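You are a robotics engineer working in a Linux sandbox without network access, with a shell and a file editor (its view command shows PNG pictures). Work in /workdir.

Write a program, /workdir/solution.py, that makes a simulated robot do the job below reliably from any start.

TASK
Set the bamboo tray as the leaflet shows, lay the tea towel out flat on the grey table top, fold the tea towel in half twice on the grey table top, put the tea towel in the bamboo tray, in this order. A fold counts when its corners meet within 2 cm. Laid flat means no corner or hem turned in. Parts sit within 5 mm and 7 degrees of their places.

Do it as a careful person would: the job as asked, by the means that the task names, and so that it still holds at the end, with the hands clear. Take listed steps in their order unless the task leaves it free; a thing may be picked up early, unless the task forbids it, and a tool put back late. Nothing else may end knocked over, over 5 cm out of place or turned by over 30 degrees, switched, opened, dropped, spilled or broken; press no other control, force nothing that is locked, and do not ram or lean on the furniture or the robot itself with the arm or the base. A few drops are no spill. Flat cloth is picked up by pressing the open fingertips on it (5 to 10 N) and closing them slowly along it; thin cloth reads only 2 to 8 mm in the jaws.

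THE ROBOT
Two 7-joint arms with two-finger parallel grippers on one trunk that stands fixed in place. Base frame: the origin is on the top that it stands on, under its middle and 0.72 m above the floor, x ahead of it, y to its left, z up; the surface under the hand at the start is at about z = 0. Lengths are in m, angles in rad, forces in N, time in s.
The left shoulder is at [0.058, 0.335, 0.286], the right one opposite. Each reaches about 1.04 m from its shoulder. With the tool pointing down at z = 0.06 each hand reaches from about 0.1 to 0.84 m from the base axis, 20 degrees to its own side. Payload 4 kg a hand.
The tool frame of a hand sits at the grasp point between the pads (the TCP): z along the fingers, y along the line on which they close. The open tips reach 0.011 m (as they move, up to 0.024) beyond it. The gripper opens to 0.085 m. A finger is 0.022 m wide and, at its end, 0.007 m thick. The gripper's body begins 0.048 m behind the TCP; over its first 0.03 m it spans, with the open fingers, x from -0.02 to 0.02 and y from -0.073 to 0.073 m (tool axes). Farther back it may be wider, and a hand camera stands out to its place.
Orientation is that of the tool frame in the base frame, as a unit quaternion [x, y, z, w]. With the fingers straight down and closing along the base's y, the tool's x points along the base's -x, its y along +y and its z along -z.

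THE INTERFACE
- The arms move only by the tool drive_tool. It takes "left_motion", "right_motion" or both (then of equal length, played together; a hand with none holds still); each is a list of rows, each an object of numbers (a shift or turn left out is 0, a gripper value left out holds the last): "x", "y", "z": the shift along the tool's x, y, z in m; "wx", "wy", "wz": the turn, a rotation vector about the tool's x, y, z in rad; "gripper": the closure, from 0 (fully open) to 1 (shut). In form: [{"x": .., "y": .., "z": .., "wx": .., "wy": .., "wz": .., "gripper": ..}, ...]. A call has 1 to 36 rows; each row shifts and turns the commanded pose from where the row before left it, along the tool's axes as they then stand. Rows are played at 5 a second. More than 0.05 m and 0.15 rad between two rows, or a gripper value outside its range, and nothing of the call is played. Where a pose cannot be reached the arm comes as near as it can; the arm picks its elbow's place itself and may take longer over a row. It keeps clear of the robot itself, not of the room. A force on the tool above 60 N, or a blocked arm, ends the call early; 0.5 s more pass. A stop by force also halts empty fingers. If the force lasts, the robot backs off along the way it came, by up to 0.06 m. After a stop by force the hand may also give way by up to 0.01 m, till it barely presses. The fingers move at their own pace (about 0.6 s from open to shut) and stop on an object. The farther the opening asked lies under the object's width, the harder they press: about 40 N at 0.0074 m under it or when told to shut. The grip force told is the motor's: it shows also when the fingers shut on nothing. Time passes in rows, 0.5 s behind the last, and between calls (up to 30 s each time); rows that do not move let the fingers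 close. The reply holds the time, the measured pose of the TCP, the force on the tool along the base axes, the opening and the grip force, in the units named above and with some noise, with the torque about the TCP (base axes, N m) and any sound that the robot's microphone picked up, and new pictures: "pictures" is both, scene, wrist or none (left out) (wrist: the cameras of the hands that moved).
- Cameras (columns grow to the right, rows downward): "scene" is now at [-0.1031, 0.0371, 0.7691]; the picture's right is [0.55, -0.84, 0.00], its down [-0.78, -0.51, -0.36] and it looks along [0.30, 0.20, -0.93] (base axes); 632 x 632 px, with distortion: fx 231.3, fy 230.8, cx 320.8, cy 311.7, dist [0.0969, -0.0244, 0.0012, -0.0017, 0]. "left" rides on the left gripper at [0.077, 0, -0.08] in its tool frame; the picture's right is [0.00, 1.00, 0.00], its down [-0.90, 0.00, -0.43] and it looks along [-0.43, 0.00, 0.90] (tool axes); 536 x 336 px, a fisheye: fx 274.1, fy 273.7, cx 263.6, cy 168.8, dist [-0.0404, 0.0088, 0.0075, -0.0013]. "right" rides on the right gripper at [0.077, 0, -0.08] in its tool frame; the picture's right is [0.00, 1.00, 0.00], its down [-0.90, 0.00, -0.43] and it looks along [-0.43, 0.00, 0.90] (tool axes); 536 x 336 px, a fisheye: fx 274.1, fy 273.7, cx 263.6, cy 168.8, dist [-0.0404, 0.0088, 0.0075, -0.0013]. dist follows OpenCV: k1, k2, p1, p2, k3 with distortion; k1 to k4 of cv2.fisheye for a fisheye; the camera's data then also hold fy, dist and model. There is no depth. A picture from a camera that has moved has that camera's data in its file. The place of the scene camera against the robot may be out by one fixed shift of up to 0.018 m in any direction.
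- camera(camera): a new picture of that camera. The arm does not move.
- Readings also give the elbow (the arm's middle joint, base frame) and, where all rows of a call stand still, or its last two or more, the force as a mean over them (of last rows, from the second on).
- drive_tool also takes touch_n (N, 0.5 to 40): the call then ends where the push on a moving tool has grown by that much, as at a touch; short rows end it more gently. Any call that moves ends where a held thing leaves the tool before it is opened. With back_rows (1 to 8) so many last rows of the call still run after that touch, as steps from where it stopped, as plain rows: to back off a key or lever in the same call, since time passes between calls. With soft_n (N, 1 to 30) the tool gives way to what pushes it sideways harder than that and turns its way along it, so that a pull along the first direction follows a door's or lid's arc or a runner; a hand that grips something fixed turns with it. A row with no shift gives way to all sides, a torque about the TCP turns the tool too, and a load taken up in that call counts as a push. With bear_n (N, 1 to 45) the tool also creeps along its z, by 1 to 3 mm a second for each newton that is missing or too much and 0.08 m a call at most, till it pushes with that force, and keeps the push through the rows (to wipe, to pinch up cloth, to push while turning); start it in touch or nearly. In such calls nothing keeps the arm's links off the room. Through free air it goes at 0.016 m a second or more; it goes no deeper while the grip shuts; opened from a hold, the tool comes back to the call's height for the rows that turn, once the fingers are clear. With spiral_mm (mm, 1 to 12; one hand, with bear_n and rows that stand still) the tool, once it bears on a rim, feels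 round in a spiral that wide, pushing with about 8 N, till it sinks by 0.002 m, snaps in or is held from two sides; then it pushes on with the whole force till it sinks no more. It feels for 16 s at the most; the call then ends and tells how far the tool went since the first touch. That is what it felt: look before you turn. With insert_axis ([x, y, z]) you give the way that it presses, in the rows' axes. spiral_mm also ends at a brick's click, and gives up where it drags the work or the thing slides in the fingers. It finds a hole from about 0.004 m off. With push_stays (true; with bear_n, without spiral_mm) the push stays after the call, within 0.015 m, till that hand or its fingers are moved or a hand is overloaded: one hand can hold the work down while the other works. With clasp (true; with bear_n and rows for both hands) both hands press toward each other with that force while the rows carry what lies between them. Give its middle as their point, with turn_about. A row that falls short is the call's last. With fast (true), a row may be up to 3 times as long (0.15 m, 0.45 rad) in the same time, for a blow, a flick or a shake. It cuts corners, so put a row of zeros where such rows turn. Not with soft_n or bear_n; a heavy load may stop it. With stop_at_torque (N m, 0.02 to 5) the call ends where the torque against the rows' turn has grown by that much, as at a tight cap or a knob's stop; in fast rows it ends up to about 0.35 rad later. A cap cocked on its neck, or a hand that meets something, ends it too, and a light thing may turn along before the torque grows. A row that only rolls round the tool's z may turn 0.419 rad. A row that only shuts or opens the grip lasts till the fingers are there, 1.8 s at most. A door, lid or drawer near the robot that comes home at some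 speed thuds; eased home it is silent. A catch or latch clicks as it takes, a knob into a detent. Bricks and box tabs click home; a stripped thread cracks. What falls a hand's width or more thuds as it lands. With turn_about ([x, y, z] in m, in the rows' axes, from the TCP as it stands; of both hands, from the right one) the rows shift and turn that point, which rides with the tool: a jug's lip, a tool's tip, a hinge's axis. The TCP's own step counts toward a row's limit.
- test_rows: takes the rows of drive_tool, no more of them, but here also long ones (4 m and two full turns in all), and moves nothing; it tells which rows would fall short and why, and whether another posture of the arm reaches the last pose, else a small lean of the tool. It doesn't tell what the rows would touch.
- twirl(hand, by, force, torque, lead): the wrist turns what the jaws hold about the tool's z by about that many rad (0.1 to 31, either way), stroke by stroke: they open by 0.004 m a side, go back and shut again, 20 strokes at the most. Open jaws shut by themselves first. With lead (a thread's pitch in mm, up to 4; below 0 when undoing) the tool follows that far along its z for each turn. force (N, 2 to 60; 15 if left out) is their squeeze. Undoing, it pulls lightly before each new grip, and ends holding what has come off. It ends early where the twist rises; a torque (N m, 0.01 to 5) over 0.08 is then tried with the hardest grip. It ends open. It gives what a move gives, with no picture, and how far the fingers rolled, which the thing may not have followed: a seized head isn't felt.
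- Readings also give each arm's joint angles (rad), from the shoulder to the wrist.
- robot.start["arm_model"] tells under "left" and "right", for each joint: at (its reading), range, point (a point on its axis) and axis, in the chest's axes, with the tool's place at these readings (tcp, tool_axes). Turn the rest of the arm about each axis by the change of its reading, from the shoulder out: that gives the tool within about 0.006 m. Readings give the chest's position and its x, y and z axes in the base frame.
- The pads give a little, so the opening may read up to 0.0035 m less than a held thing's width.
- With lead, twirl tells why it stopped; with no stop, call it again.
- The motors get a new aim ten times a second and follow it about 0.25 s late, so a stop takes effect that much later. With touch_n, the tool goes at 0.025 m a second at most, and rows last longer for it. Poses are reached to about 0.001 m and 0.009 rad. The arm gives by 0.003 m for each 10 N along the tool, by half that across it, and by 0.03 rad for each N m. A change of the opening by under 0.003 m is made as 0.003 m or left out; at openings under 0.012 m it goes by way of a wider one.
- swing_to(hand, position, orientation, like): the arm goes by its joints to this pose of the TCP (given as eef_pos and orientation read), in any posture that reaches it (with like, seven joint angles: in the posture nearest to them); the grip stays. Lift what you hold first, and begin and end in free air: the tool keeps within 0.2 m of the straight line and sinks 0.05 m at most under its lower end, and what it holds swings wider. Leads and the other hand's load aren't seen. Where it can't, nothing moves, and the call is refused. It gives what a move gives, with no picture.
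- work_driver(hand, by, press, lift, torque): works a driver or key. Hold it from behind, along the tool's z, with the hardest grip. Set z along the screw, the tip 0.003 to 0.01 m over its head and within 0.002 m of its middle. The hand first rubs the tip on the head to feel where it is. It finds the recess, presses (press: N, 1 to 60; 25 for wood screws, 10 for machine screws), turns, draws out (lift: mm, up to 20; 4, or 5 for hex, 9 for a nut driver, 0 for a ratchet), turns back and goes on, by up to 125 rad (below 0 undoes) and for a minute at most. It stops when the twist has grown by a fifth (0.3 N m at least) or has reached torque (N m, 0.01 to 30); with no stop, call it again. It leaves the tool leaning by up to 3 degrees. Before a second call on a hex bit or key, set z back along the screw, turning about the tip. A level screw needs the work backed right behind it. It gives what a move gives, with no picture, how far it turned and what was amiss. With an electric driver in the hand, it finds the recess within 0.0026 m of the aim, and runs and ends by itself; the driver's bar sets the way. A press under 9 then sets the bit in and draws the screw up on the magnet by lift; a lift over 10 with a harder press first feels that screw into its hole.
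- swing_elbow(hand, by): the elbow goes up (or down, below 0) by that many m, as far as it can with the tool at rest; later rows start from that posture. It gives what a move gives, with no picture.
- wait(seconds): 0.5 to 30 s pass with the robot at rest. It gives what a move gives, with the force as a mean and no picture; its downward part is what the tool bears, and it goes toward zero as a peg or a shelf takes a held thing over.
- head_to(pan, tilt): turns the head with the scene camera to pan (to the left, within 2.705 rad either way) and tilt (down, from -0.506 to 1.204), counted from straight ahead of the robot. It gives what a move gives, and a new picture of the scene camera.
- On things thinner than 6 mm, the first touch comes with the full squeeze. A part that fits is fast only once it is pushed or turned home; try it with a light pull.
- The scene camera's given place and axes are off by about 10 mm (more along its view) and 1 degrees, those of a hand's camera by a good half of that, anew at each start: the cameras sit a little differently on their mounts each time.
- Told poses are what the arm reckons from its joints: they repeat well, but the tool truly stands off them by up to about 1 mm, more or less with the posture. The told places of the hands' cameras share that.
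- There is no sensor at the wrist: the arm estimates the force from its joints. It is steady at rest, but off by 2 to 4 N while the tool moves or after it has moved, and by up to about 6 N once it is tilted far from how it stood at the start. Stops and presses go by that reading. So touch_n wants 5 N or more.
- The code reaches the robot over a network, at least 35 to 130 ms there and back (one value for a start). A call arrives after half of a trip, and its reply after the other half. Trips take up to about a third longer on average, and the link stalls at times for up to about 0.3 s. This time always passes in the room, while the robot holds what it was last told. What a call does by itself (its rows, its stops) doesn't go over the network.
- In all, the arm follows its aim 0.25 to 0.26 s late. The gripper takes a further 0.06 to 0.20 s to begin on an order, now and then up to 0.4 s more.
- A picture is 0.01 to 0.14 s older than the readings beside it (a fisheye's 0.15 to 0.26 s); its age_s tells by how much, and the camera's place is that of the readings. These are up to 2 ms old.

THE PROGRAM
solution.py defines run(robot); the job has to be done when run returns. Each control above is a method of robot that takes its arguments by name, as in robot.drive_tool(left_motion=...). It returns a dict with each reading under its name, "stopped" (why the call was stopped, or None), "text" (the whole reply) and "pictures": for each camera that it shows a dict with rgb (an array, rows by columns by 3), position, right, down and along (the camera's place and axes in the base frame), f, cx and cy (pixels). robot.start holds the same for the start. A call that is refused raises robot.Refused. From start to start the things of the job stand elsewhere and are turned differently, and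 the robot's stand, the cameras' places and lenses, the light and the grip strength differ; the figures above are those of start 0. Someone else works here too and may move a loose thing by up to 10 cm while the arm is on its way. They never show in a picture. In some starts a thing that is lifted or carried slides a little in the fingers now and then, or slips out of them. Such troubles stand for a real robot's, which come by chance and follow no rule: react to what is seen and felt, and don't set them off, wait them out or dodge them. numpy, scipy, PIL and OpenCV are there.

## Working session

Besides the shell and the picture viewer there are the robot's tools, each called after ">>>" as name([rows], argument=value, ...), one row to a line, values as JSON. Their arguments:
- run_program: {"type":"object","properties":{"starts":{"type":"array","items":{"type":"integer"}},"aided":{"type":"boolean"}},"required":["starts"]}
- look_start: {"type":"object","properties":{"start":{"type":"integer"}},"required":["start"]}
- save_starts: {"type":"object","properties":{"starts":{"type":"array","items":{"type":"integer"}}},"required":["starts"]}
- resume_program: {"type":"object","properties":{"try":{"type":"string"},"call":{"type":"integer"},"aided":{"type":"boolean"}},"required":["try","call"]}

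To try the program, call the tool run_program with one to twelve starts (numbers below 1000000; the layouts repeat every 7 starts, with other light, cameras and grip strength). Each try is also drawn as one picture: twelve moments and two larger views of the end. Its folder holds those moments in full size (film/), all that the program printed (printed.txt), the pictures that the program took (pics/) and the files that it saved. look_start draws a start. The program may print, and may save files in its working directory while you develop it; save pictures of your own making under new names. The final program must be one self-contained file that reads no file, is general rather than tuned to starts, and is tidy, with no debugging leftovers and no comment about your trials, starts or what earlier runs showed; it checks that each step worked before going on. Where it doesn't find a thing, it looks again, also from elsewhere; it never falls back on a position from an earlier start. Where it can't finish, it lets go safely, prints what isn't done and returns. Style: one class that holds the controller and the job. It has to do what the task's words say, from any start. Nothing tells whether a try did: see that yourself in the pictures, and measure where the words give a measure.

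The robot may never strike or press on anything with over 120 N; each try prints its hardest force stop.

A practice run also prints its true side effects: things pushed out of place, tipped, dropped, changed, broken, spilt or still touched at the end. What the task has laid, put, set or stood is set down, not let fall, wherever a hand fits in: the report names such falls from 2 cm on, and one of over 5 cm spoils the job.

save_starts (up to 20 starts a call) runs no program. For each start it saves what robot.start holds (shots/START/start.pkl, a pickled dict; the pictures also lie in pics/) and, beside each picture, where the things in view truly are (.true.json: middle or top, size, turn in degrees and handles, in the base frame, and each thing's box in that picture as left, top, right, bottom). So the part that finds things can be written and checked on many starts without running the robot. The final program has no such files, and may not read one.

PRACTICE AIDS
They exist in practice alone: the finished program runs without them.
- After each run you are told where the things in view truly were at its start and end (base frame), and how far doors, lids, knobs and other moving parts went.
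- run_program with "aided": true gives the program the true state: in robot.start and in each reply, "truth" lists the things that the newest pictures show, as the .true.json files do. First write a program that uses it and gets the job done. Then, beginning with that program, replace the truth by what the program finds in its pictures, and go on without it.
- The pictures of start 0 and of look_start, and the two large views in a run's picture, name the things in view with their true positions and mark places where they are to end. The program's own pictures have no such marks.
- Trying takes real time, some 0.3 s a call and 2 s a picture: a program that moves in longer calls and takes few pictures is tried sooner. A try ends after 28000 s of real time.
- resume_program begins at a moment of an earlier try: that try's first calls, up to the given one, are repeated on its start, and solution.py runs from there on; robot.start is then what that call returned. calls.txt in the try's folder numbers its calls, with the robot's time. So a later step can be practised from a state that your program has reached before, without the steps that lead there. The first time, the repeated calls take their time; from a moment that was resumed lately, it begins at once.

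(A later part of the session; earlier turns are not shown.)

```bash
cd /workdir; cat src/50_cloth.py
```

```text
    # ------------------------------------------------------------------ seeing the towel

    def towel_map(self, view, centre, half, z=0.003):
        """The table round the centre from above: its points, their redness and their brightness."""
        points = self.grid(centre, half, self.PIXEL)
        colours = np.log((self.sample(view, self.lifted(points, z)) + 10) / (self.table_colour(view) + 10))
        red = ndimage.gaussian_filter(np.minimum(colours @ [1, -2.5, 1.5], colours @ [1, -1, 0]), 0.8)
        smooth = ndimage.gaussian_filter(np.nan_to_num(red), 1)
        peaks = (smooth == ndimage.maximum_filter(smooth, 9)) & (smooth > 0.3)
        if peaks.sum() < 3:
            return None
        level = np.percentile(red[peaks & np.isfinite(red)], 70)
        weights = np.maximum(smooth - 0.45 * level, 0)
        sums = [ndimage.uniform_filter(weights * part, 7) for part in (points[..., 0], points[..., 1], 1)]
        peaks &= smooth > 0.55 * level
        towel = dict(points=points, red=red, light=colours[..., 0],
                     dots=np.column_stack([part[peaks] / sums[2][peaks] for part in sums[:2]]))
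        self.trace_stripes(towel)
        towel["lattice"] = self.lattice(towel)
        return towel

    def map_values(self, towel, layer, points):
        columns, rows = np.moveaxis((points - towel["points"][0, 0]) / self.PIXEL, -1, 0)
        return ndimage.map_coordinates(towel[layer], [rows, columns], order=1, cval=np.nan)

    def trace_stripes(self, towel):
        """Adds to the map the four stripes of each crossing, which of them end at a hem, and the towel's area."""
        dots, radii = towel["dots"], np.arange(0.0, 0.062, 0.001)
        fan = self.heading(np.radians(np.arange(0, 360, 4)))
        rays = self.map_values(towel, "red", dots[:, None, None] + fan[:, None] * radii[:, None])
        lines = np.nan_to_num(rays[..., 10:30]).clip(0, 0.2).sum(-1).reshape(-1, 2, 45).sum(1)
        first = lines.argmax(1)
        across = first[:, None] + np.arange(16, 30)
        second = first + 16 + np.take_along_axis(lines, across % 45, 1).argmax(1)
        picks = np.column_stack([first, second, first + 45, second + 45]) % 90
        ways, rays = fan[picks], np.take_along_axis(rays, picks[..., None], 1)
        limit = max(0.03, 0.5 * np.percentile(np.nan_to_num(rays[..., 20]), 65))
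        lengths = radii[np.argmax(~(rays > limit) | (radii == radii[-1]), -1)]

        ends = dots[:, None] + ways * lengths[..., None]
        patch = self.grid(np.zeros(2), 0.008, 0.004).reshape(-1, 2)
        beyond = self.map_values(towel, "red", (ends + 0.016 * ways)[:, :, None] + patch).max(-1)
        free = (lengths > 0.007) & (lengths < 0.033) & (beyond < 1.2 * limit)
        owners, outward = np.nonzero(free)[0], ways[free]
        offsets = dots[owners] - dots[owners, None]
        beside = (np.abs(np.linalg.norm(offsets, axis=-1) - self.PITCH) < 0.01) & (outward @ outward.T > 0.85) \
            & (np.abs((offsets * outward).sum(-1)) < 0.016) & (np.abs(lengths[free] - lengths[free][:, None]) < 0.008)
        hems = np.full(free.shape, -1)
        hems[free] = connected_components(beside, directed=False)[1]

        near = np.linalg.norm(towel["points"][:, :, None] - dots, axis=-1).min(-1) < 0.06
        stripes = ndimage.binary_opening(near & (towel["red"] > limit))
        apart = ndimage.distance_transform_edt(~stripes) * self.PIXEL > 0.025
        area = ndimage.binary_fill_holes(ndimage.distance_transform_edt(~apart) * self.PIXEL > 0.025)
        towel.update(ways=ways, lengths=lengths, hems=hems, stripes=stripes, area=area)

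    def hem_points(self, towel, inset):
        """For each stripe that ends at a hem: a point so far inside, the way out, the hem's number, and if at a corner."""
        hems = towel["hems"]
        counts = np.bincount(hems.ravel() + 1)[hems + 1]
        dots, arms = np.nonzero((hems >= 0) & (counts > 1))
        steps = towel["ways"] * ((hems >= 0) * (towel["lengths"] - inset))[..., None]
        points = towel["dots"][dots] + steps[dots, arms] + steps[dots, arms - 1] + steps[dots, arms - 3]
        return points, towel["ways"][dots, arms], hems[dots, arms], np.maximum(hems[dots, arms - 1], hems[dots, arms - 3]) >= 0

    def rim_points(self, towel):
        """Points a little inside the towel's outline."""
        outline = max(self.outlines(ndimage.binary_erosion(towel["area"], iterations=2)), key=len, default=None)
        return np.zeros((0, 2)) if outline is None else towel["points"][outline[::8, 0, 1], outline[::8, 0, 0]]

    def towel_axes(self, towel):
        """Unit vectors along the stripes: the first near the table edge's direction, the second pointing inward."""
        turns = np.exp(4j * (self.bearing(towel["ways"]) - self.edge[0]))
        return self.heading(self.edge[0] + np.angle(turns.sum()) / 4 + np.array([0, np.pi / 2]))

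    def lattice(self, towel):
        """The top layer's crossings as an array, in their order along the towel's axes; NaN where one doesn't show."""
        dots, axes = towel["dots"], self.towel_axes(towel)
        drooping = self.on_table(dots)[:, 1] < 0.002
        queue = [np.linalg.norm(dots - dots.mean(0), axis=1).argmin()]
        cells = {queue[0]: (0, 0)}
        for dot in queue:
            for step in ((1, 0), (0, 1), (-1, 0), (0, -1)):
                way = step @ axes + towel["ways"][dot, np.argmax(towel["ways"][dot] @ (step @ axes))]
                gaps = np.linalg.norm(dots - dots[dot] - self.PITCH * way / np.linalg.norm(way), axis=1)
                if gaps.min() < 0.009 and gaps.argmin() not in cells and not drooping[gaps.argmin()]:
                    cells[gaps.argmin()] = np.add(cells[dot], step)
                    queue.append(gaps.argmin())
        cells = np.array(list(cells.values()))
        lattice = np.full((*np.ptp(cells, axis=0) + 1, 2), np.nan)
        lattice[tuple((cells - cells.min(0)).T)] = dots[queue]
        return lattice

    def lattice_point(self, lattice, cell):
        """Where the cloth lies at these lattice coordinates, going by the crossings near them."""
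        cells = np.argwhere(np.isfinite(lattice[..., 0]))
        weights = 1 / (0.5 + np.linalg.norm(cells - cell, axis=1)[:, None]) ** 2
        terms = np.column_stack([np.ones(len(cells)), cells - cell])
        return np.linalg.lstsq(terms * weights, lattice[tuple(cells.T)] * weights, rcond=None)[0][0]

    def stripe_ends(self, towel, axis, end):
        """How far the stripes run on beyond the lattice's low (0) or high (1) end of this axis, in any layer."""
        rows = np.moveaxis(towel["lattice"], axis, 0)[::1 - 2 * end]
        outer, inner = (np.array([self.lattice_point(rows, (row, k)) for k in range(rows.shape[1])]) for row in (0, 1))
        ways, radii = self.heading(self.bearing(outer - inner))[:, None], np.arange(0, 0.07, 0.001)
        rays = np.max([self.map_values(towel, "red", outer[:, None] + ways * radii[:, None] + self.turned(ways, np.pi / 2) * aside)
                       for aside in np.linspace(-0.012, 0.012, 7)], axis=0)
        red = rays > 0.5 * np.nanmedian(self.map_values(towel, "red", (outer + inner) / 2))
        return radii[np.argmin(ndimage.grey_closing(red, (1, 7)) & (radii < radii[-1]), 1)]

    def margins(self, towel):
        """How far the hems lie beyond the outer crossings: for each of the towel's axes, backward and forward."""
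        return np.array([[np.median(self.stripe_ends(towel, axis, end)) for end in (0, 1)] for axis in (0, 1)])

    def towel_corners(self, towel, margins):
        """The corners of the top layer, indexed by the low (0) or high (1) end of each of the towel's axes."""
        lattice = towel["lattice"]
        cells = margins / self.PITCH * [-1, 1] + np.outer(np.subtract(lattice.shape[:2], 1), [0, 1])
        return np.array([[self.lattice_point(lattice, (x, y)) for y in cells[1]] for x in cells[0]])

    def lies_open(self, towel):
        """Whether nearly all crossings show in their lattice."""
        shown = np.isfinite(towel["lattice"][..., 0])
        return sorted(shown.shape) == sorted(self.LATTICE) and shown.sum() >= shown.size - 2

    def turned_in(self, towel):
        """How much is missing from the open towel's hems or corners where that is most."""
        margins = self.margins(towel)
        missing = [margins[axis, end] - self.stripe_ends(towel, axis, end).min() for axis, end in np.ndindex(2, 2)]
        missing += list(self.PITCH - margins.sum(1))
        corners, steps = self.towel_corners(towel, margins).reshape(4, 2), np.arange(-0.012, 0.03, 0.001)
        for corner, inward in zip(corners, np.array([[1, 1], [1, -1], [-1, 1], [-1, -1]]) @ self.towel_axes(towel)):
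            line = corner + np.outer(steps, inward)
            light, red = (self.map_values(towel, layer, line) for layer in ("light", "red"))
            missing.append(steps[np.argmax((light > light[:4].mean() + 0.08) | (red > 0.15) | (steps == steps[-1]))])
        self.note('missing',np.array(missing)*1e3)
        return max(missing)

    def towel_bounds(self, towel):
        """The towel's axes, and the least and the greatest coordinates along them that any layer reaches."""
        axes = self.towel_axes(towel)
        return axes, *np.percentile(towel["points"][towel["stripes"]] @ axes.T, (0.2, 99.8), axis=0)

    def outer_corner(self, towel, ends):
        """The corner of the outline round all layers, at the low (0) or high (1) end of each of the towel's axes."""
        ways = self.towel_axes(towel) * (2 * np.array(ends) - 1)[:, None]
        places = towel["points"][towel["stripes"]] @ ways.T
        near = np.linalg.norm(places - places[places.sum(1).argmax()], axis=1) < 0.06
        return np.percentile(places[near], 99, axis=0) @ ways

    def is_folded(self, towel, size, corners):
        """Whether the folded towel has this size, and its layers meet at these corners (ends: top layer's margins)."""
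        if towel is None or min(towel["lattice"].shape[:2]) < 3:
            return False
        _, low, high = self.towel_bounds(towel)
        gaps = [self.stripe_ends(towel, axis, ends[axis])[-ends[1 - axis]] - margins[axis]
                for ends, margins in corners.items() for axis in (0, 1)]
        self.note('folded', (high - low - size) * 1e3, np.array(gaps) * 1e3, towel['lattice'].shape)
        return np.abs(high - low - size).max() < 0.024 and np.abs(gaps).max() < 0.02
```

```bash
cd /workdir; cat src/55_spread.py
```

```text
    # ------------------------------------------------------------------ spreading the towel

    def park(self, *hands):
        """Takes the hands up and out of the way."""
        spots = {"left": self.over(0.68, 0.34, 0.33), "right": self.over(0.0, -0.15, 0.3, -45)}
        ways = {}
        for hand in hands:
            pose = self.here(hand)
            ways[hand] = [self.reachable(hand, self.pose(pose, max(pose[2], 0.2), pose[3], pose[4:])), spots[hand]]
        self.follow(ways, opening=0.085)
        for hand in hands:
            if abs(self.state[hand + "_joint angles"][2]) > 0.9:
                self.swing(hand, spots[hand])

    def see_towel(self):
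        """The map of the free part of the table, or None if the towel doesn't show there."""
        middle = self.spot(0.31, 0.2)
        if self.on_table(self.here("left"))[0] < 0.6 or self.here("left")[2] < 0.3:
            self.park("left")
        self.rise("right", 0.15)
        self.move("right", self.viewpoint("right", self.lifted(middle, 0), 0.36, self.edge[0]), opening=0.085)
        return self.towel_map(self.look("right"), middle, 0.34)

    def can_pinch(self, hand, point, yaw):
        pose = self.reachable(hand, self.pose(point, 0.024, yaw), level=True)
        points = self.hand_points(pose, self.PINCH)
        off_board = np.abs(self.turned(points[points[:, 2] < 0.01, :2] - self.board[:2], -self.board[2])) > self.BOARD + 0.005
        return off_board.any(1).all() and self.clearance(points) > 0.006 and self.posture(hand, pose) is not None

    def pinch(self, poses):
        """Presses the open fingertips on the cloth and closes them slowly along it; False if a hand has none."""
        def at(*heights):
            return {hand: [self.reachable(hand, self.pose(pose, z, pose[3]), level=z < 0.1) for z in heights]
                    for hand, pose in poses.items()}

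        self.follow(at(0.2, 0.07, 0.038), opening=self.PINCH)
        self.follow(at(0.027), step=0.004, touch_n=5)
        closing = [{"gripper": self.closure(width)} for width in np.linspace(self.PINCH, 0, 5)[1:]]
        self.drive({hand: [{}] * 3 + closing + [{}] for hand in poses}, bear_n=8)
        self.follow({hand: [self.raised(self.here(hand), 0.008)] for hand in poses})
        if all(self.has_cloth(hand) for hand in poses):
            return True
        self.let_go(list(poses))
        return False

    def has_cloth(self, hand):
        return 0.0012 < self.width(hand) < 0.03

    def let_go(self, hands, opening=0.04):
        """Opens the fingers a little and draws them back along their length."""
        self.set_opening(hands, opening, rows=2)
        self.follow({hand: [self.here(hand) - np.r_[0.05 * self.tool_axes(self.here(hand))[:, 2], 0, 0, 0]]
                     for hand in hands}, step=0.02)

    def comb_out(self, hands, forward):
        """Lets go of a hem just above the table; the rear fingers brush its pinched parts forward and press them flat."""
        starts = {hand: self.here(hand) for hand in hands}
        tips = {hand: pose[:2] + self.tip_reach(0) * self.tool_axes(pose)[:2, 2] for hand, pose in starts.items()}

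        def at(ahead, more=0.0):
            return {hand: [self.reachable(hand, self.pose(tips[hand] + ahead * forward, pose[2] + more, pose[3]), level=True)]
                    for hand, pose in starts.items()}

        self.set_opening(hands, 0.03, rows=3)
        self.follow(at(0.032), step=0.01)
        self.drive({hand: [{}] * 6 for hand in hands}, bear_n=8)
        self.follow(at(0.032, 0.05), step=0.02)

    def tips_at(self, hand, point, z, yaw):
        """A pose within reach that has the lowest edge of the shut fingertips at this point and height."""
        pose = self.reachable(hand, self.pose(point, z + 0.024, yaw))
        axes = self.tool_axes(pose)
        pose[:3] = self.lifted(point, z + np.abs(axes[2, :2]) @ [0.011, 0.007]) - self.tip_reach(0) * axes[:, 2]
        return pose

    def press(self, points, ways):
        """Presses the shut fingertips of both hands on these points, with their cameras out along these ways."""
        poses = {hand: self.tips_at(hand, point, 0.007, self.bearing(way)) for hand, point, way in zip(HANDS, points, ways)}
        self.follow({hand: [self.raised(pose, 0.035)] for hand, pose in poses.items()}, opening=0)
        self.follow({hand: [pose] for hand, pose in poses.items()}, step=0.01)
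        self.drive({hand: [{}] * 6 for hand in HANDS}, bear_n=8)
        self.follow({hand: [self.raised(pose, 0.05)] for hand, pose in poses.items()}, step=0.02)

    def smooth(self, corners, across):
        """Strokes both ends of a long hem outward with the shut fingers, and presses its corners flat."""
        ways = {}
        for hand, (corner, other) in (("right", corners), ("left", corners[::-1])):
            inward = self.heading(self.bearing(other - corner))
            start, end = corner + 0.04 * across + 0.08 * inward, corner + 0.016 * (across + inward)
            ways[hand] = [self.tips_at(hand, point, z, self.bearing(inward) + 0.6)
                          for point, z in ((start, 0.06), (start, 0.0055), (end, 0.0055), (end, 0.06))]
        self.follow({hand: way[:1] for hand, way in ways.items()}, opening=0)
        self.follow({hand: way[1:3] for hand, way in ways.items()}, step=0.01)
        self.drive({hand: [{}] * 5 for hand in HANDS}, bear_n=8)
        self.follow({hand: way[3:] for hand, way in ways.items()}, step=0.02)

    def trail(self, hand):
        """Lays the towel that hangs from one hand across the free table, so that it trails behind the hand."""
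        pose = self.here(hand)
        way = [self.pose(pose, max(pose[2], 0.3), pose[3], pose[4:]), self.over(0.15, 0.02, 0.41, 45),
               self.over(0.18, 0.05, 0.36, 45), self.over(0.31, 0.21, 0.2, 45), self.over(0.42, 0.36, 0.036, 45)]
        self.move(hand, *(self.reachable(hand, pose) for pose in way), step=0.03)
        self.let_go([hand])

    def fetch_towel(self):
        """Finds the towel anywhere on the table, and brings it by one corner high over the tray to the free table."""
        self.park("right")
        self.rise("left", 0.25)
        for along, inward in ((0.89, 0.4), (0.85, 0.15), (0.6, 0.25), (0.85, 0.6), (0.3, 0.3), (0.1, 0.3)):
            target = self.spot(along, inward)
            towel = self.towel_map(self.look_at("left", self.lifted(target, 0), 0.27, self.edge[0]), target, 0.3)
            if towel is not None and len(towel["dots"]) > 5:
                break
        else:
            raise RuntimeError("the tea towel was not found")
        middle = towel["dots"].mean(0)
        grips = [(1 + corner + np.linalg.norm(point - middle), point, self.bearing(way) + np.pi / 2)
                 for point, way, _, corner in zip(*self.hem_points(towel, 0.018))]
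        grips += [(np.linalg.norm(point - middle), point, self.bearing(point - middle)) for point in self.rim_points(towel)]
        for _, point, yaw in sorted(grips, key=lambda grip: -grip[0]):
            outward = self.bearing(point - self.foot("left"))
            yaw = outward + self.wrap(2 * (yaw - outward - 0.5)) / 2 + 0.5
            if self.can_pinch("left", point, yaw):
                break
        else:
            raise RuntimeError("the tea towel lies out of reach")
        if self.pinch({"left": self.pose(point, 0, yaw)}):
            along, inward = self.on_table(middle)
            way = [self.pose(point, 0.1, yaw), self.pose((point + middle) / 2, 0.3, yaw - 0.5),
                   self.over(along - 0.02, inward - 0.05, 0.48, 30), self.over(along - 0.07, 0.18, 0.49),
                   self.over(0.4, 0.11, 0.49)]
            self.move("left", *(self.reachable("left", pose) for pose in way))
            self.trail("left")

    def pair(self, middle, z, direction, span, skew):
        """Poses for both hands on a line through the middle, the left one toward the direction, cameras inward."""
        half = span / 2 * self.heading(direction)
        return {"left": self.reachable("left", self.pose(middle + half, z, direction + np.pi + skew)),
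                "right": self.reachable("right", self.pose(middle - half, z, direction + skew))}

    def follow_pairs(self, *pairs, **options):
        return self.follow({hand: [pair[hand] for pair in pairs] for hand in HANDS}, **options)

    def choose_grips(self, towel, avoided, chance):
        """The middle, direction, span and skew of the two grips that promise to open the towel best, or None.

        The ends of a long stretch of one hem are best, and more so if laying it down doesn't turn the towel over.
        """
        grips = list(zip(*self.hem_points(towel, 0.015))) + [(point, 0, -1, False) for point in self.rim_points(towel)]
        grips = [grip for grip in grips if np.all(np.abs(self.on_table(grip[0]) - [0.285, 0.222]) < 0.217)]
        slant, options = self.edge[0] + np.pi / 4, []
        for (first, way, hem, corner), (second, _, other_hem, other_corner) in combinations(grips, 2):
            span, direction = np.linalg.norm(first - second), slant + self.wrap(2 * (self.bearing(first - second) - slant)) / 2
            score = 0.45 * span
            if hem == other_hem >= 0:
                same_side_up = (way @ self.heading(direction + np.pi / 2) > 0) == (span < self.LONG_SPAN)
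                score = span + 0.06 * corner + 0.06 * other_corner - 0.1 * same_side_up
            score -= 0.06 * sum(np.linalg.norm(point - place) < 0.05 for point in (first, second) for place in avoided)
            if span > 0.15:
                options.append((score + chance * self.random.random(), (first + second) / 2, direction, span))
        for score, middle, direction, span in sorted(options, key=lambda option: -option[0])[:80]:
            skew = 0.45 * (span < 0.225)
            if all(self.can_pinch(hand, pose[:2], pose[3])
                   for hand, pose in self.pair(middle, 0.024, direction, span, skew).items()):
                self.note('grips',score,self.on_table(middle),np.degrees(direction-self.edge[0]),span)
                return middle, direction, span, skew
        return None

    def lay_out(self, middle, direction, span, skew):
        """Lifts the towel with both hands, pulls it taut between them and lays it down behind them."""
        if not self.pinch(self.pair(middle, 0.024, direction, span, skew)):
            return
        centre, slant = self.spot(0.3, 0.18), self.edge[0] + np.pi / 4
        self.follow_pairs(self.pair(middle, 0.12, direction, span, skew),
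                          self.pair((middle + centre) / 2, 0.28, (direction + slant) / 2, span, skew),
                          self.pair(centre, 0.4, slant, span, skew))
        if all(self.has_cloth(hand) for hand in HANDS):
            self.follow_pairs(self.pair(centre, 0.4, slant, 0.44, skew), step=0.002, touch_n=5)
        span = np.linalg.norm(self.here("left")[:2] - self.here("right")[:2]) - 0.006
        self.note('span',span,self.width('left'),self.width('right'))
        if span > self.LONG_SPAN:
            inward = 0.357 - span / 2
            start, end, direction, drop = self.spot(0.11, inward), self.spot(0.4, inward), np.pi / 2, 0.27
        else:
            start, end, direction, drop = self.spot(0.29, -0.02), self.spot(0.29, 0.357), 0, 0.35
        if all(self.has_cloth(hand) for hand in HANDS):
            way = [(0, drop + 0.04), (0.1, drop + 0.01), (0.3, 0.85 * drop), (0.7, 0.4 * drop), (1, 0.034)]
            self.follow_pairs(*(self.pair(start + part * (end - start), z, self.edge[0] + direction, span, skew)
                                for part, z in way), step=0.03)
        self.lay_down(self.heading(self.bearing(end - start)))

    def lay_down(self, forward):
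        """Ends a move with both hands; where one has lost its hold, the other lays the towel down by itself."""
        holders = [hand for hand in HANDS if self.has_cloth(hand)]
        if len(holders) == 2 and self.here("left")[2] < 0.05:
            self.comb_out(HANDS, forward)
            return True
        idle = [hand for hand in HANDS if hand not in holders[:1]]
        self.let_go(idle)
        self.park(*idle)
        for hand in holders[:1]:
            self.trail(hand)
        return False

    def lies_ready(self, towel):
        """Whether the towel lies open on the free table, with its long sides across the table's edge."""
        if towel is None or not self.lies_open(towel):
            return False
        along, inward = self.on_table(self.towel_corners(towel, self.margins(towel))).T
        self.note('ready',along,inward)
        return 0.108 < along.min() < along.max() < 0.455 and 0.0 < inward.min() < inward.max() < 0.42 \
            and np.ptp(inward) > np.ptp(along) + 0.04

    def spread_towel(self):
        """Picks the towel up and lays it down till it lies flat; gives its map."""
        avoided = []
        for attempt in range(20):
            towel = self.see_towel()
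            if self.lies_ready(towel):
                corners, across = self.towel_corners(towel, self.margins(towel)), self.towel_axes(towel)[0]
                self.smooth(corners[0], across)
                self.smooth(corners[1], -across)
                towel = self.see_towel()
                if self.lies_ready(towel) and self.turned_in(towel) < 0.011 + 0.0003 * attempt:
                    return towel
            stuck = towel is None or (attempt % 6 == 5 and len(towel["dots"]) < 0.7 * np.prod(self.LATTICE))
            grips = None if stuck else self.choose_grips(towel, avoided, 0.01 * attempt)
            if grips is None:
                self.fetch_towel()
                avoided = []
            else:
                self.lay_out(*grips)
                avoided = [self.here(hand)[:2] for hand in HANDS]
        raise RuntimeError("the tea towel could not be laid flat")
```

```bash
cd /workdir; cat src/60_fold.py src/80_job.py
```

```text
    # ------------------------------------------------------------------ folding the towel

    def corner_near(self, close, corner, axes, margins, row):
        """Where a layer's corner lies near the given place, going by the crossings from this row on in a close map."""
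        if close is None:
            return corner
        cells = ((close["dots"] - corner) @ axes.T - margins) / self.PITCH
        cells = cells[(np.abs(cells[:, 0] - 1.25 * row - 0.3) < 0.95) & (cells[:, 1] < 2.5)]
        return corner + self.PITCH * np.angle(np.exp(2j * np.pi * cells).sum(0)) / (2 * np.pi) @ axes

    def corner_axes(self, corners):
        """For the far and the near corner of the long hem next to the robot: the ways across and along the towel."""
        lengthwise = self.heading(self.bearing(corners[0] - corners[1]))
        return np.array([[self.turned(lengthwise, -np.pi / 2), sense * lengthwise] for sense in (-1, 1)])

    def hem_corners(self, corners, margins, layer):
        """The two corners of the lower (0) or upper (1) layer near these places, as the hands' cameras see them."""
        maps = [self.towel_map(self.look(hand), corner, 0.16, 0.003 + 0.003 * layer) for hand, corner in zip(HANDS, corners)]
        found = corners
        for _ in range(2 - layer):
            found = np.array([self.corner_near(close, corner, axes, (margins[0, layer], margin), layer)
                              for close, corner, axes, margin in zip(maps, found, self.corner_axes(found), margins[1, ::-1])])
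        return found

    def fold_lengthwise(self, towel, margins):
        """Takes the long hem next to the tray over to the other one with both hands; False if they got no hold.

        The hem is lifted and laid on anew till the crossings show that its corners will meet the lower ones.
        """
        lower, upper = self.towel_corners(towel, margins)[:, ::-1]
        axes = self.corner_axes(lower)
        if not self.pinch({hand: self.pose(corner + [-0.016, self.INSET] @ ways, 0, self.bearing(ways[1]))
                           for hand, corner, ways in zip(HANDS, upper, axes)}):
            return False
        starts, lower, ends = [self.here(hand) for hand in HANDS], lower + 0.01 * axes[:, 0], np.tile([0.018, self.INSET], (2, 1))

        def follow_arc(stations):
            self.follow({hand: [self.reachable(hand, self.pose(start[:2] + part * (corner + end @ ways - start[:2]), z,
                                                               start[3], lean * ways[0])) for part, z, lean in stations]
                         for hand, start, corner, end, ways in zip(HANDS, starts, lower, ends, axes)}, step=0.02)

        arc = [(0.1, 0.06, 0), (0.3, 0.11, 0), (0.5, 0.13, 0.1), (0.75, 0.108, 0.22), (0.93, 0.062, 0.31), (1, 0.033, 0.31)]
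        for approach in (arc[:4], arc[4:2:-1], arc[4:2:-1]):
            follow_arc(approach)
            lower = self.hem_corners(lower, margins, 0)
            axes = self.corner_axes(lower)
            follow_arc(arc[4:])
            misses = np.einsum("hij,hj->hi", axes, self.hem_corners(lower, margins, 1) - lower)
            self.note('misses',misses*1e3,self.on_table(lower)); self.mark('HELD')
            if np.abs(misses).max() < 0.005 or not all(self.has_cloth(hand) for hand in HANDS):
                break
            ends -= np.clip(misses, [-0.02, -0.005], [0.02, 0.005])
        if self.lay_down(-axes[0, 0]):
            self.press(lower + np.array([0.009, 0.009]) @ axes, axes[:, 1])
        return True

    def tipped(self, point, z, way, lean):
        """A pose for the right hand, tipped by lean degrees along the way, with the fingers closing along it."""
        return self.pose(point, z, self.bearing(way) - np.pi / 2, np.radians(lean) * way)

    def grip_overhang(self, point, way, opening):
        """Grips all layers where the towel stands out over the table's edge, on the line through this point.

        The lower fingertip feels for the edge and stays close to it while the fingers shut, to scoop up what droops.
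        """
        def at(tips, z, lean, width):
            reach = self.tip_reach(width) * np.sin(np.radians(lean)) - width / 2 * np.cos(np.radians(lean))
            return self.tipped(self.at_edge(point, way, tips - reach), z, way, lean)

        self.rise("right", 0.12)
        self.move("right", at(-0.09, 0.12, 45, opening), at(-0.05, 0.012, 78, opening), opening=opening)
        self.move("right", at(-0.003, 0.0065, 78, opening), step=0.012)
        self.move("right", at(0.007, 0.0065, 78, opening), step=0.002, touch_n=7)
        felt = self.on_table(self.here("right"))[1] - self.on_table(at(0, 0.0065, 78, opening))[1]
        self.note('felt',felt)
        self.move("right", at(felt - 0.002, 0.0065, 78, 0), step=0.0015, opening=0, gradually=True)
        self.set_opening(["right"], 0)
        if self.has_cloth("right"):
            self.move("right", self.raised(self.here("right"), 0.012))
            return True
        self.set_opening(["right"], opening)
        self.move("right", at(-0.05, 0.012, 78, opening), at(-0.09, 0.12, 45, opening))
        return False

    def at_edge(self, point, way, inward):
        """The point, moved along the way till it is so far in from the table's edge."""
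        return point + way * (inward - self.on_table(point)[1]) / (way @ self.heading(self.edge[0] + np.pi / 2))

    def fold_crosswise(self, strip, margins):
        """Draws the strip's end a little over the table's edge, grips it there and takes it to the other end."""
        for _ in range(3):
            across, lengthwise = self.towel_axes(strip)
            near, far = self.strip_corners(strip, margins)
            end, yaw = near + 0.05 * across, self.bearing(-lengthwise)
            start, goal = (self.pose(place + 0.02 * across + 0.06 * lengthwise, 0, yaw)
                           for place in (end, self.at_edge(end, lengthwise, -self.OVERHANG)))
            self.slide(start, [goal], 4)
            strip = self.see_towel()
            if strip is None or min(strip["lattice"].shape[:2]) < 3:
                return
            near, far = self.strip_corners(strip, margins)
            lengthwise = self.heading(self.bearing(far - near))
            across = self.turned(lengthwise, -np.pi / 2)
            end = near + 0.05 * across
            self.note('cross',self.on_table(near),self.on_table(far),self.on_table(end))
            if abs(self.on_table(end)[1] + self.OVERHANG) < 0.006 and self.grip_overhang(end, lengthwise, 0.05):
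                break
        else:
            return
        start = self.here("right")[:2]
        goal = far + 0.05 * across - (0.031 + (start - near) @ lengthwise) * lengthwise
        way = [(0.05, 0.05, 60), (0.23, 0.13, 40), (0.6, 0.18, 15), (0.87, 0.135, 0), (0.95, 0.075, 0), (1, 0.037, 0)]
        self.move("right", *(self.tipped(start + part * (goal - start), z, lengthwise, lean) for part, z, lean in way), step=0.02)
        self.comb_out(["right"], lengthwise)

    def strip_corners(self, strip, margins):
        """The open corners of the once folded towel, as if its near end didn't droop over the table's edge."""
        unseen = (max(self.LATTICE) - strip["lattice"].shape[1]) * self.PITCH
        return self.towel_corners(strip, np.array([margins[0, ::-1], margins[1] + [unseen, 0]]))[0]

    def stow(self, packet):
        """Turns the packet's open end over the table's edge, grips it there and draws it into the tray's recess."""
        self.find_tray()
        self.park("left")
        axes, low, high = self.towel_bounds(packet)
        middle, inward = (low + high) / 2 @ axes, self.heading(self.edge[0] + np.pi / 2)
        goal = self.spot(0.27, (high - low)[1] / 2 - self.OVERHANG)
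        self.slide(self.pose(middle, 0, self.bearing(-axes[1])),
                   [self.pose((middle + goal) / 2, 0, self.edge[0]), self.pose(goal + 0.03 * inward, 0, self.bearing(inward)),
                    self.pose(goal, 0, self.bearing(inward))], 4)
        packet = self.see_towel()
        if packet is None:
            return
        (across, lengthwise), low, high = self.towel_bounds(packet)
        self.note('stow',self.on_table(low[1]*lengthwise+high[0]*across),high-low)
        if not self.grip_overhang((high[0] - 0.048) * across + low[1] * lengthwise, lengthwise, 0.065):
            return
        start = self.here("right")[:2]
        way = self.heading(self.tray[2])
        line = [(0.115, 0.23, 65), (0.105, 0.175, 65), (0.045, 0.16, 65), (-0.035, 0.105, 62), (-0.063, 0.07, 55),
                (-0.086, 0.04, 45)]
        line = [self.tipped(self.on_tray(self.RECESS + [x, -0.015]), z, way, lean) for x, z, lean in line]
        halfway = self.heading(self.bearing(way + lengthwise))
        if self.move("right", self.tipped(start + 0.015 * lengthwise, 0.08, lengthwise, 70),
                     self.tipped(start + 0.085 * lengthwise, 0.19, lengthwise, 65),
                     self.tipped(self.on_tray(self.RECESS - [0.185, 0.03]), 0.23, halfway, 65), line[0]):
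            self.move("right", *line[1:], step=0.02)
        self.let_go(["right"], 0.025)

    def see_recess(self):
        """The map of the tray's recess, or None unless the towel lies all inside the tray."""
        middle = self.on_tray(self.RECESS)
        self.rise("right", 0.2)
        self.move("right", self.viewpoint("right", self.lifted(middle, 0), 0.28, self.tray[2]), opening=0.085)
        towel = self.towel_map(self.look("right"), middle, 0.24, 0.012)
        if towel is None or not towel["stripes"].any():
            return None
        places = np.abs(self.turned(towel["points"][towel["stripes"]] - self.tray[:2], -self.tray[2]))
        self.note('recess',self.TRAY-np.percentile(places, 99.8, axis=0))
        return towel if np.all(np.percentile(places, 99.8, axis=0) < self.TRAY) else None

    def fold_and_stow(self):
        """Takes the towel from any state through all its steps; False as soon as one has not worked."""
        for _ in range(4):
            towel = self.spread_towel()
            margins = self.margins(towel)
            self.mark('FLAT')
            if self.fold_lengthwise(towel, margins):
                break
        (back, front), (near, far) = margins
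        width, length = self.PITCH * np.sort(self.LATTICE)
        strip = self.see_towel()
        self.mark('FOLD1')
        if not self.is_folded(strip, (width / 2, length), {(0, 0): (front, near), (0, 1): (front, far)}):
            return False
        self.fold_crosswise(strip, margins)
        packet = self.see_towel()
        self.mark('FOLD2')
        if not self.is_folded(packet, (width / 2, length / 2), {(0, 1): (back, near)}):
            return False
        self.stow(packet)
        packet = self.see_recess()
        self.mark('STOWED')
        return self.is_folded(packet, (length / 2, width / 2), {(0, 0): (near, back)})

    # ------------------------------------------------------------------ the job

    def survey(self):
        """Finds the table's edge and the tray, and calibrates both hand cameras on the tray."""
        view = self.look("scene")
        if not (self.spot_tray(view) and self.spot_edge(view)):
            raise RuntimeError("the tray or the table's edge was not found")
        self.move("left", self.raised(self.here("left"), 0.05), self.reachable("left", self.over(0.82, 0.36, 0.34)))
        self.calibrate("right", [(-0.1, 0.02, 0.18, -1.6), (0.04, 0.12, 0.13, -0.8), (-0.09, 0.12, 0.13, 0),
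                                 (0.02, 0.1, 0.13, 0.9), (-0.14, 0.18, 0.2, 1.7)])
        self.move("right", self.over(0.02, -0.08, 0.3, -45))
        self.calibrate("left", [(0.0, 0.0, 0.18, 1.7), (0.08, 0.11, 0.11, 1.0), (-0.02, 0.11, 0.11, 0),
                                (0.12, 0.04, 0.16, -1.2), (-0.06, 0.11, 0.11, -2.2), (-0.14, 0.08, 0.18, -3.0)])
        self.note('CAL',self.tray,self.mounts['left'],self.mounts['right'])

    def set_tray(self):
        self.search_parts("cup", self.spot(0.3, 0.14))
        for name in self.PARTS:
            self.set_part(name)

    def clear_table(self):
        """Measures the table's edge and slides the empty board out of the way; gives where it lay."""
        self.move("left", self.raised(self.here("left"), 0.05), self.reachable("left", self.over(0.75, 0.33, 0.3)))
        views = [self.look_at("right", self.lifted(self.spot(along, 0.08), 0), 0.22, self.edge[0] + 1.5) for along in (0.2, 0.4)]
        if not self.fit_edge(views):
            raise RuntimeError("the table's edge could not be measured")
        home = self.board = self.find_board(self.spot(0.28, 0.14))
        self.note('edge',self.edge,home)
        self.move_board(np.r_[self.spot(-0.01, 0.125), self.edge[0]])
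        return home

    def put_away_towel(self):
        for _ in range(4):
            self.fetch_towel()
            if self.fold_and_stow():
                return
        raise RuntimeError("the tea towel could not be folded neatly and stowed")

    def do_job(self):
        self.survey()
        self.set_tray()
        home = self.clear_table()
        self.robot.towel = True; self.mark('TRAYDONE')
        self.put_away_towel()
        self.board = self.find_board(self.board)
        self.move_board(home)
        self.park("right")
```

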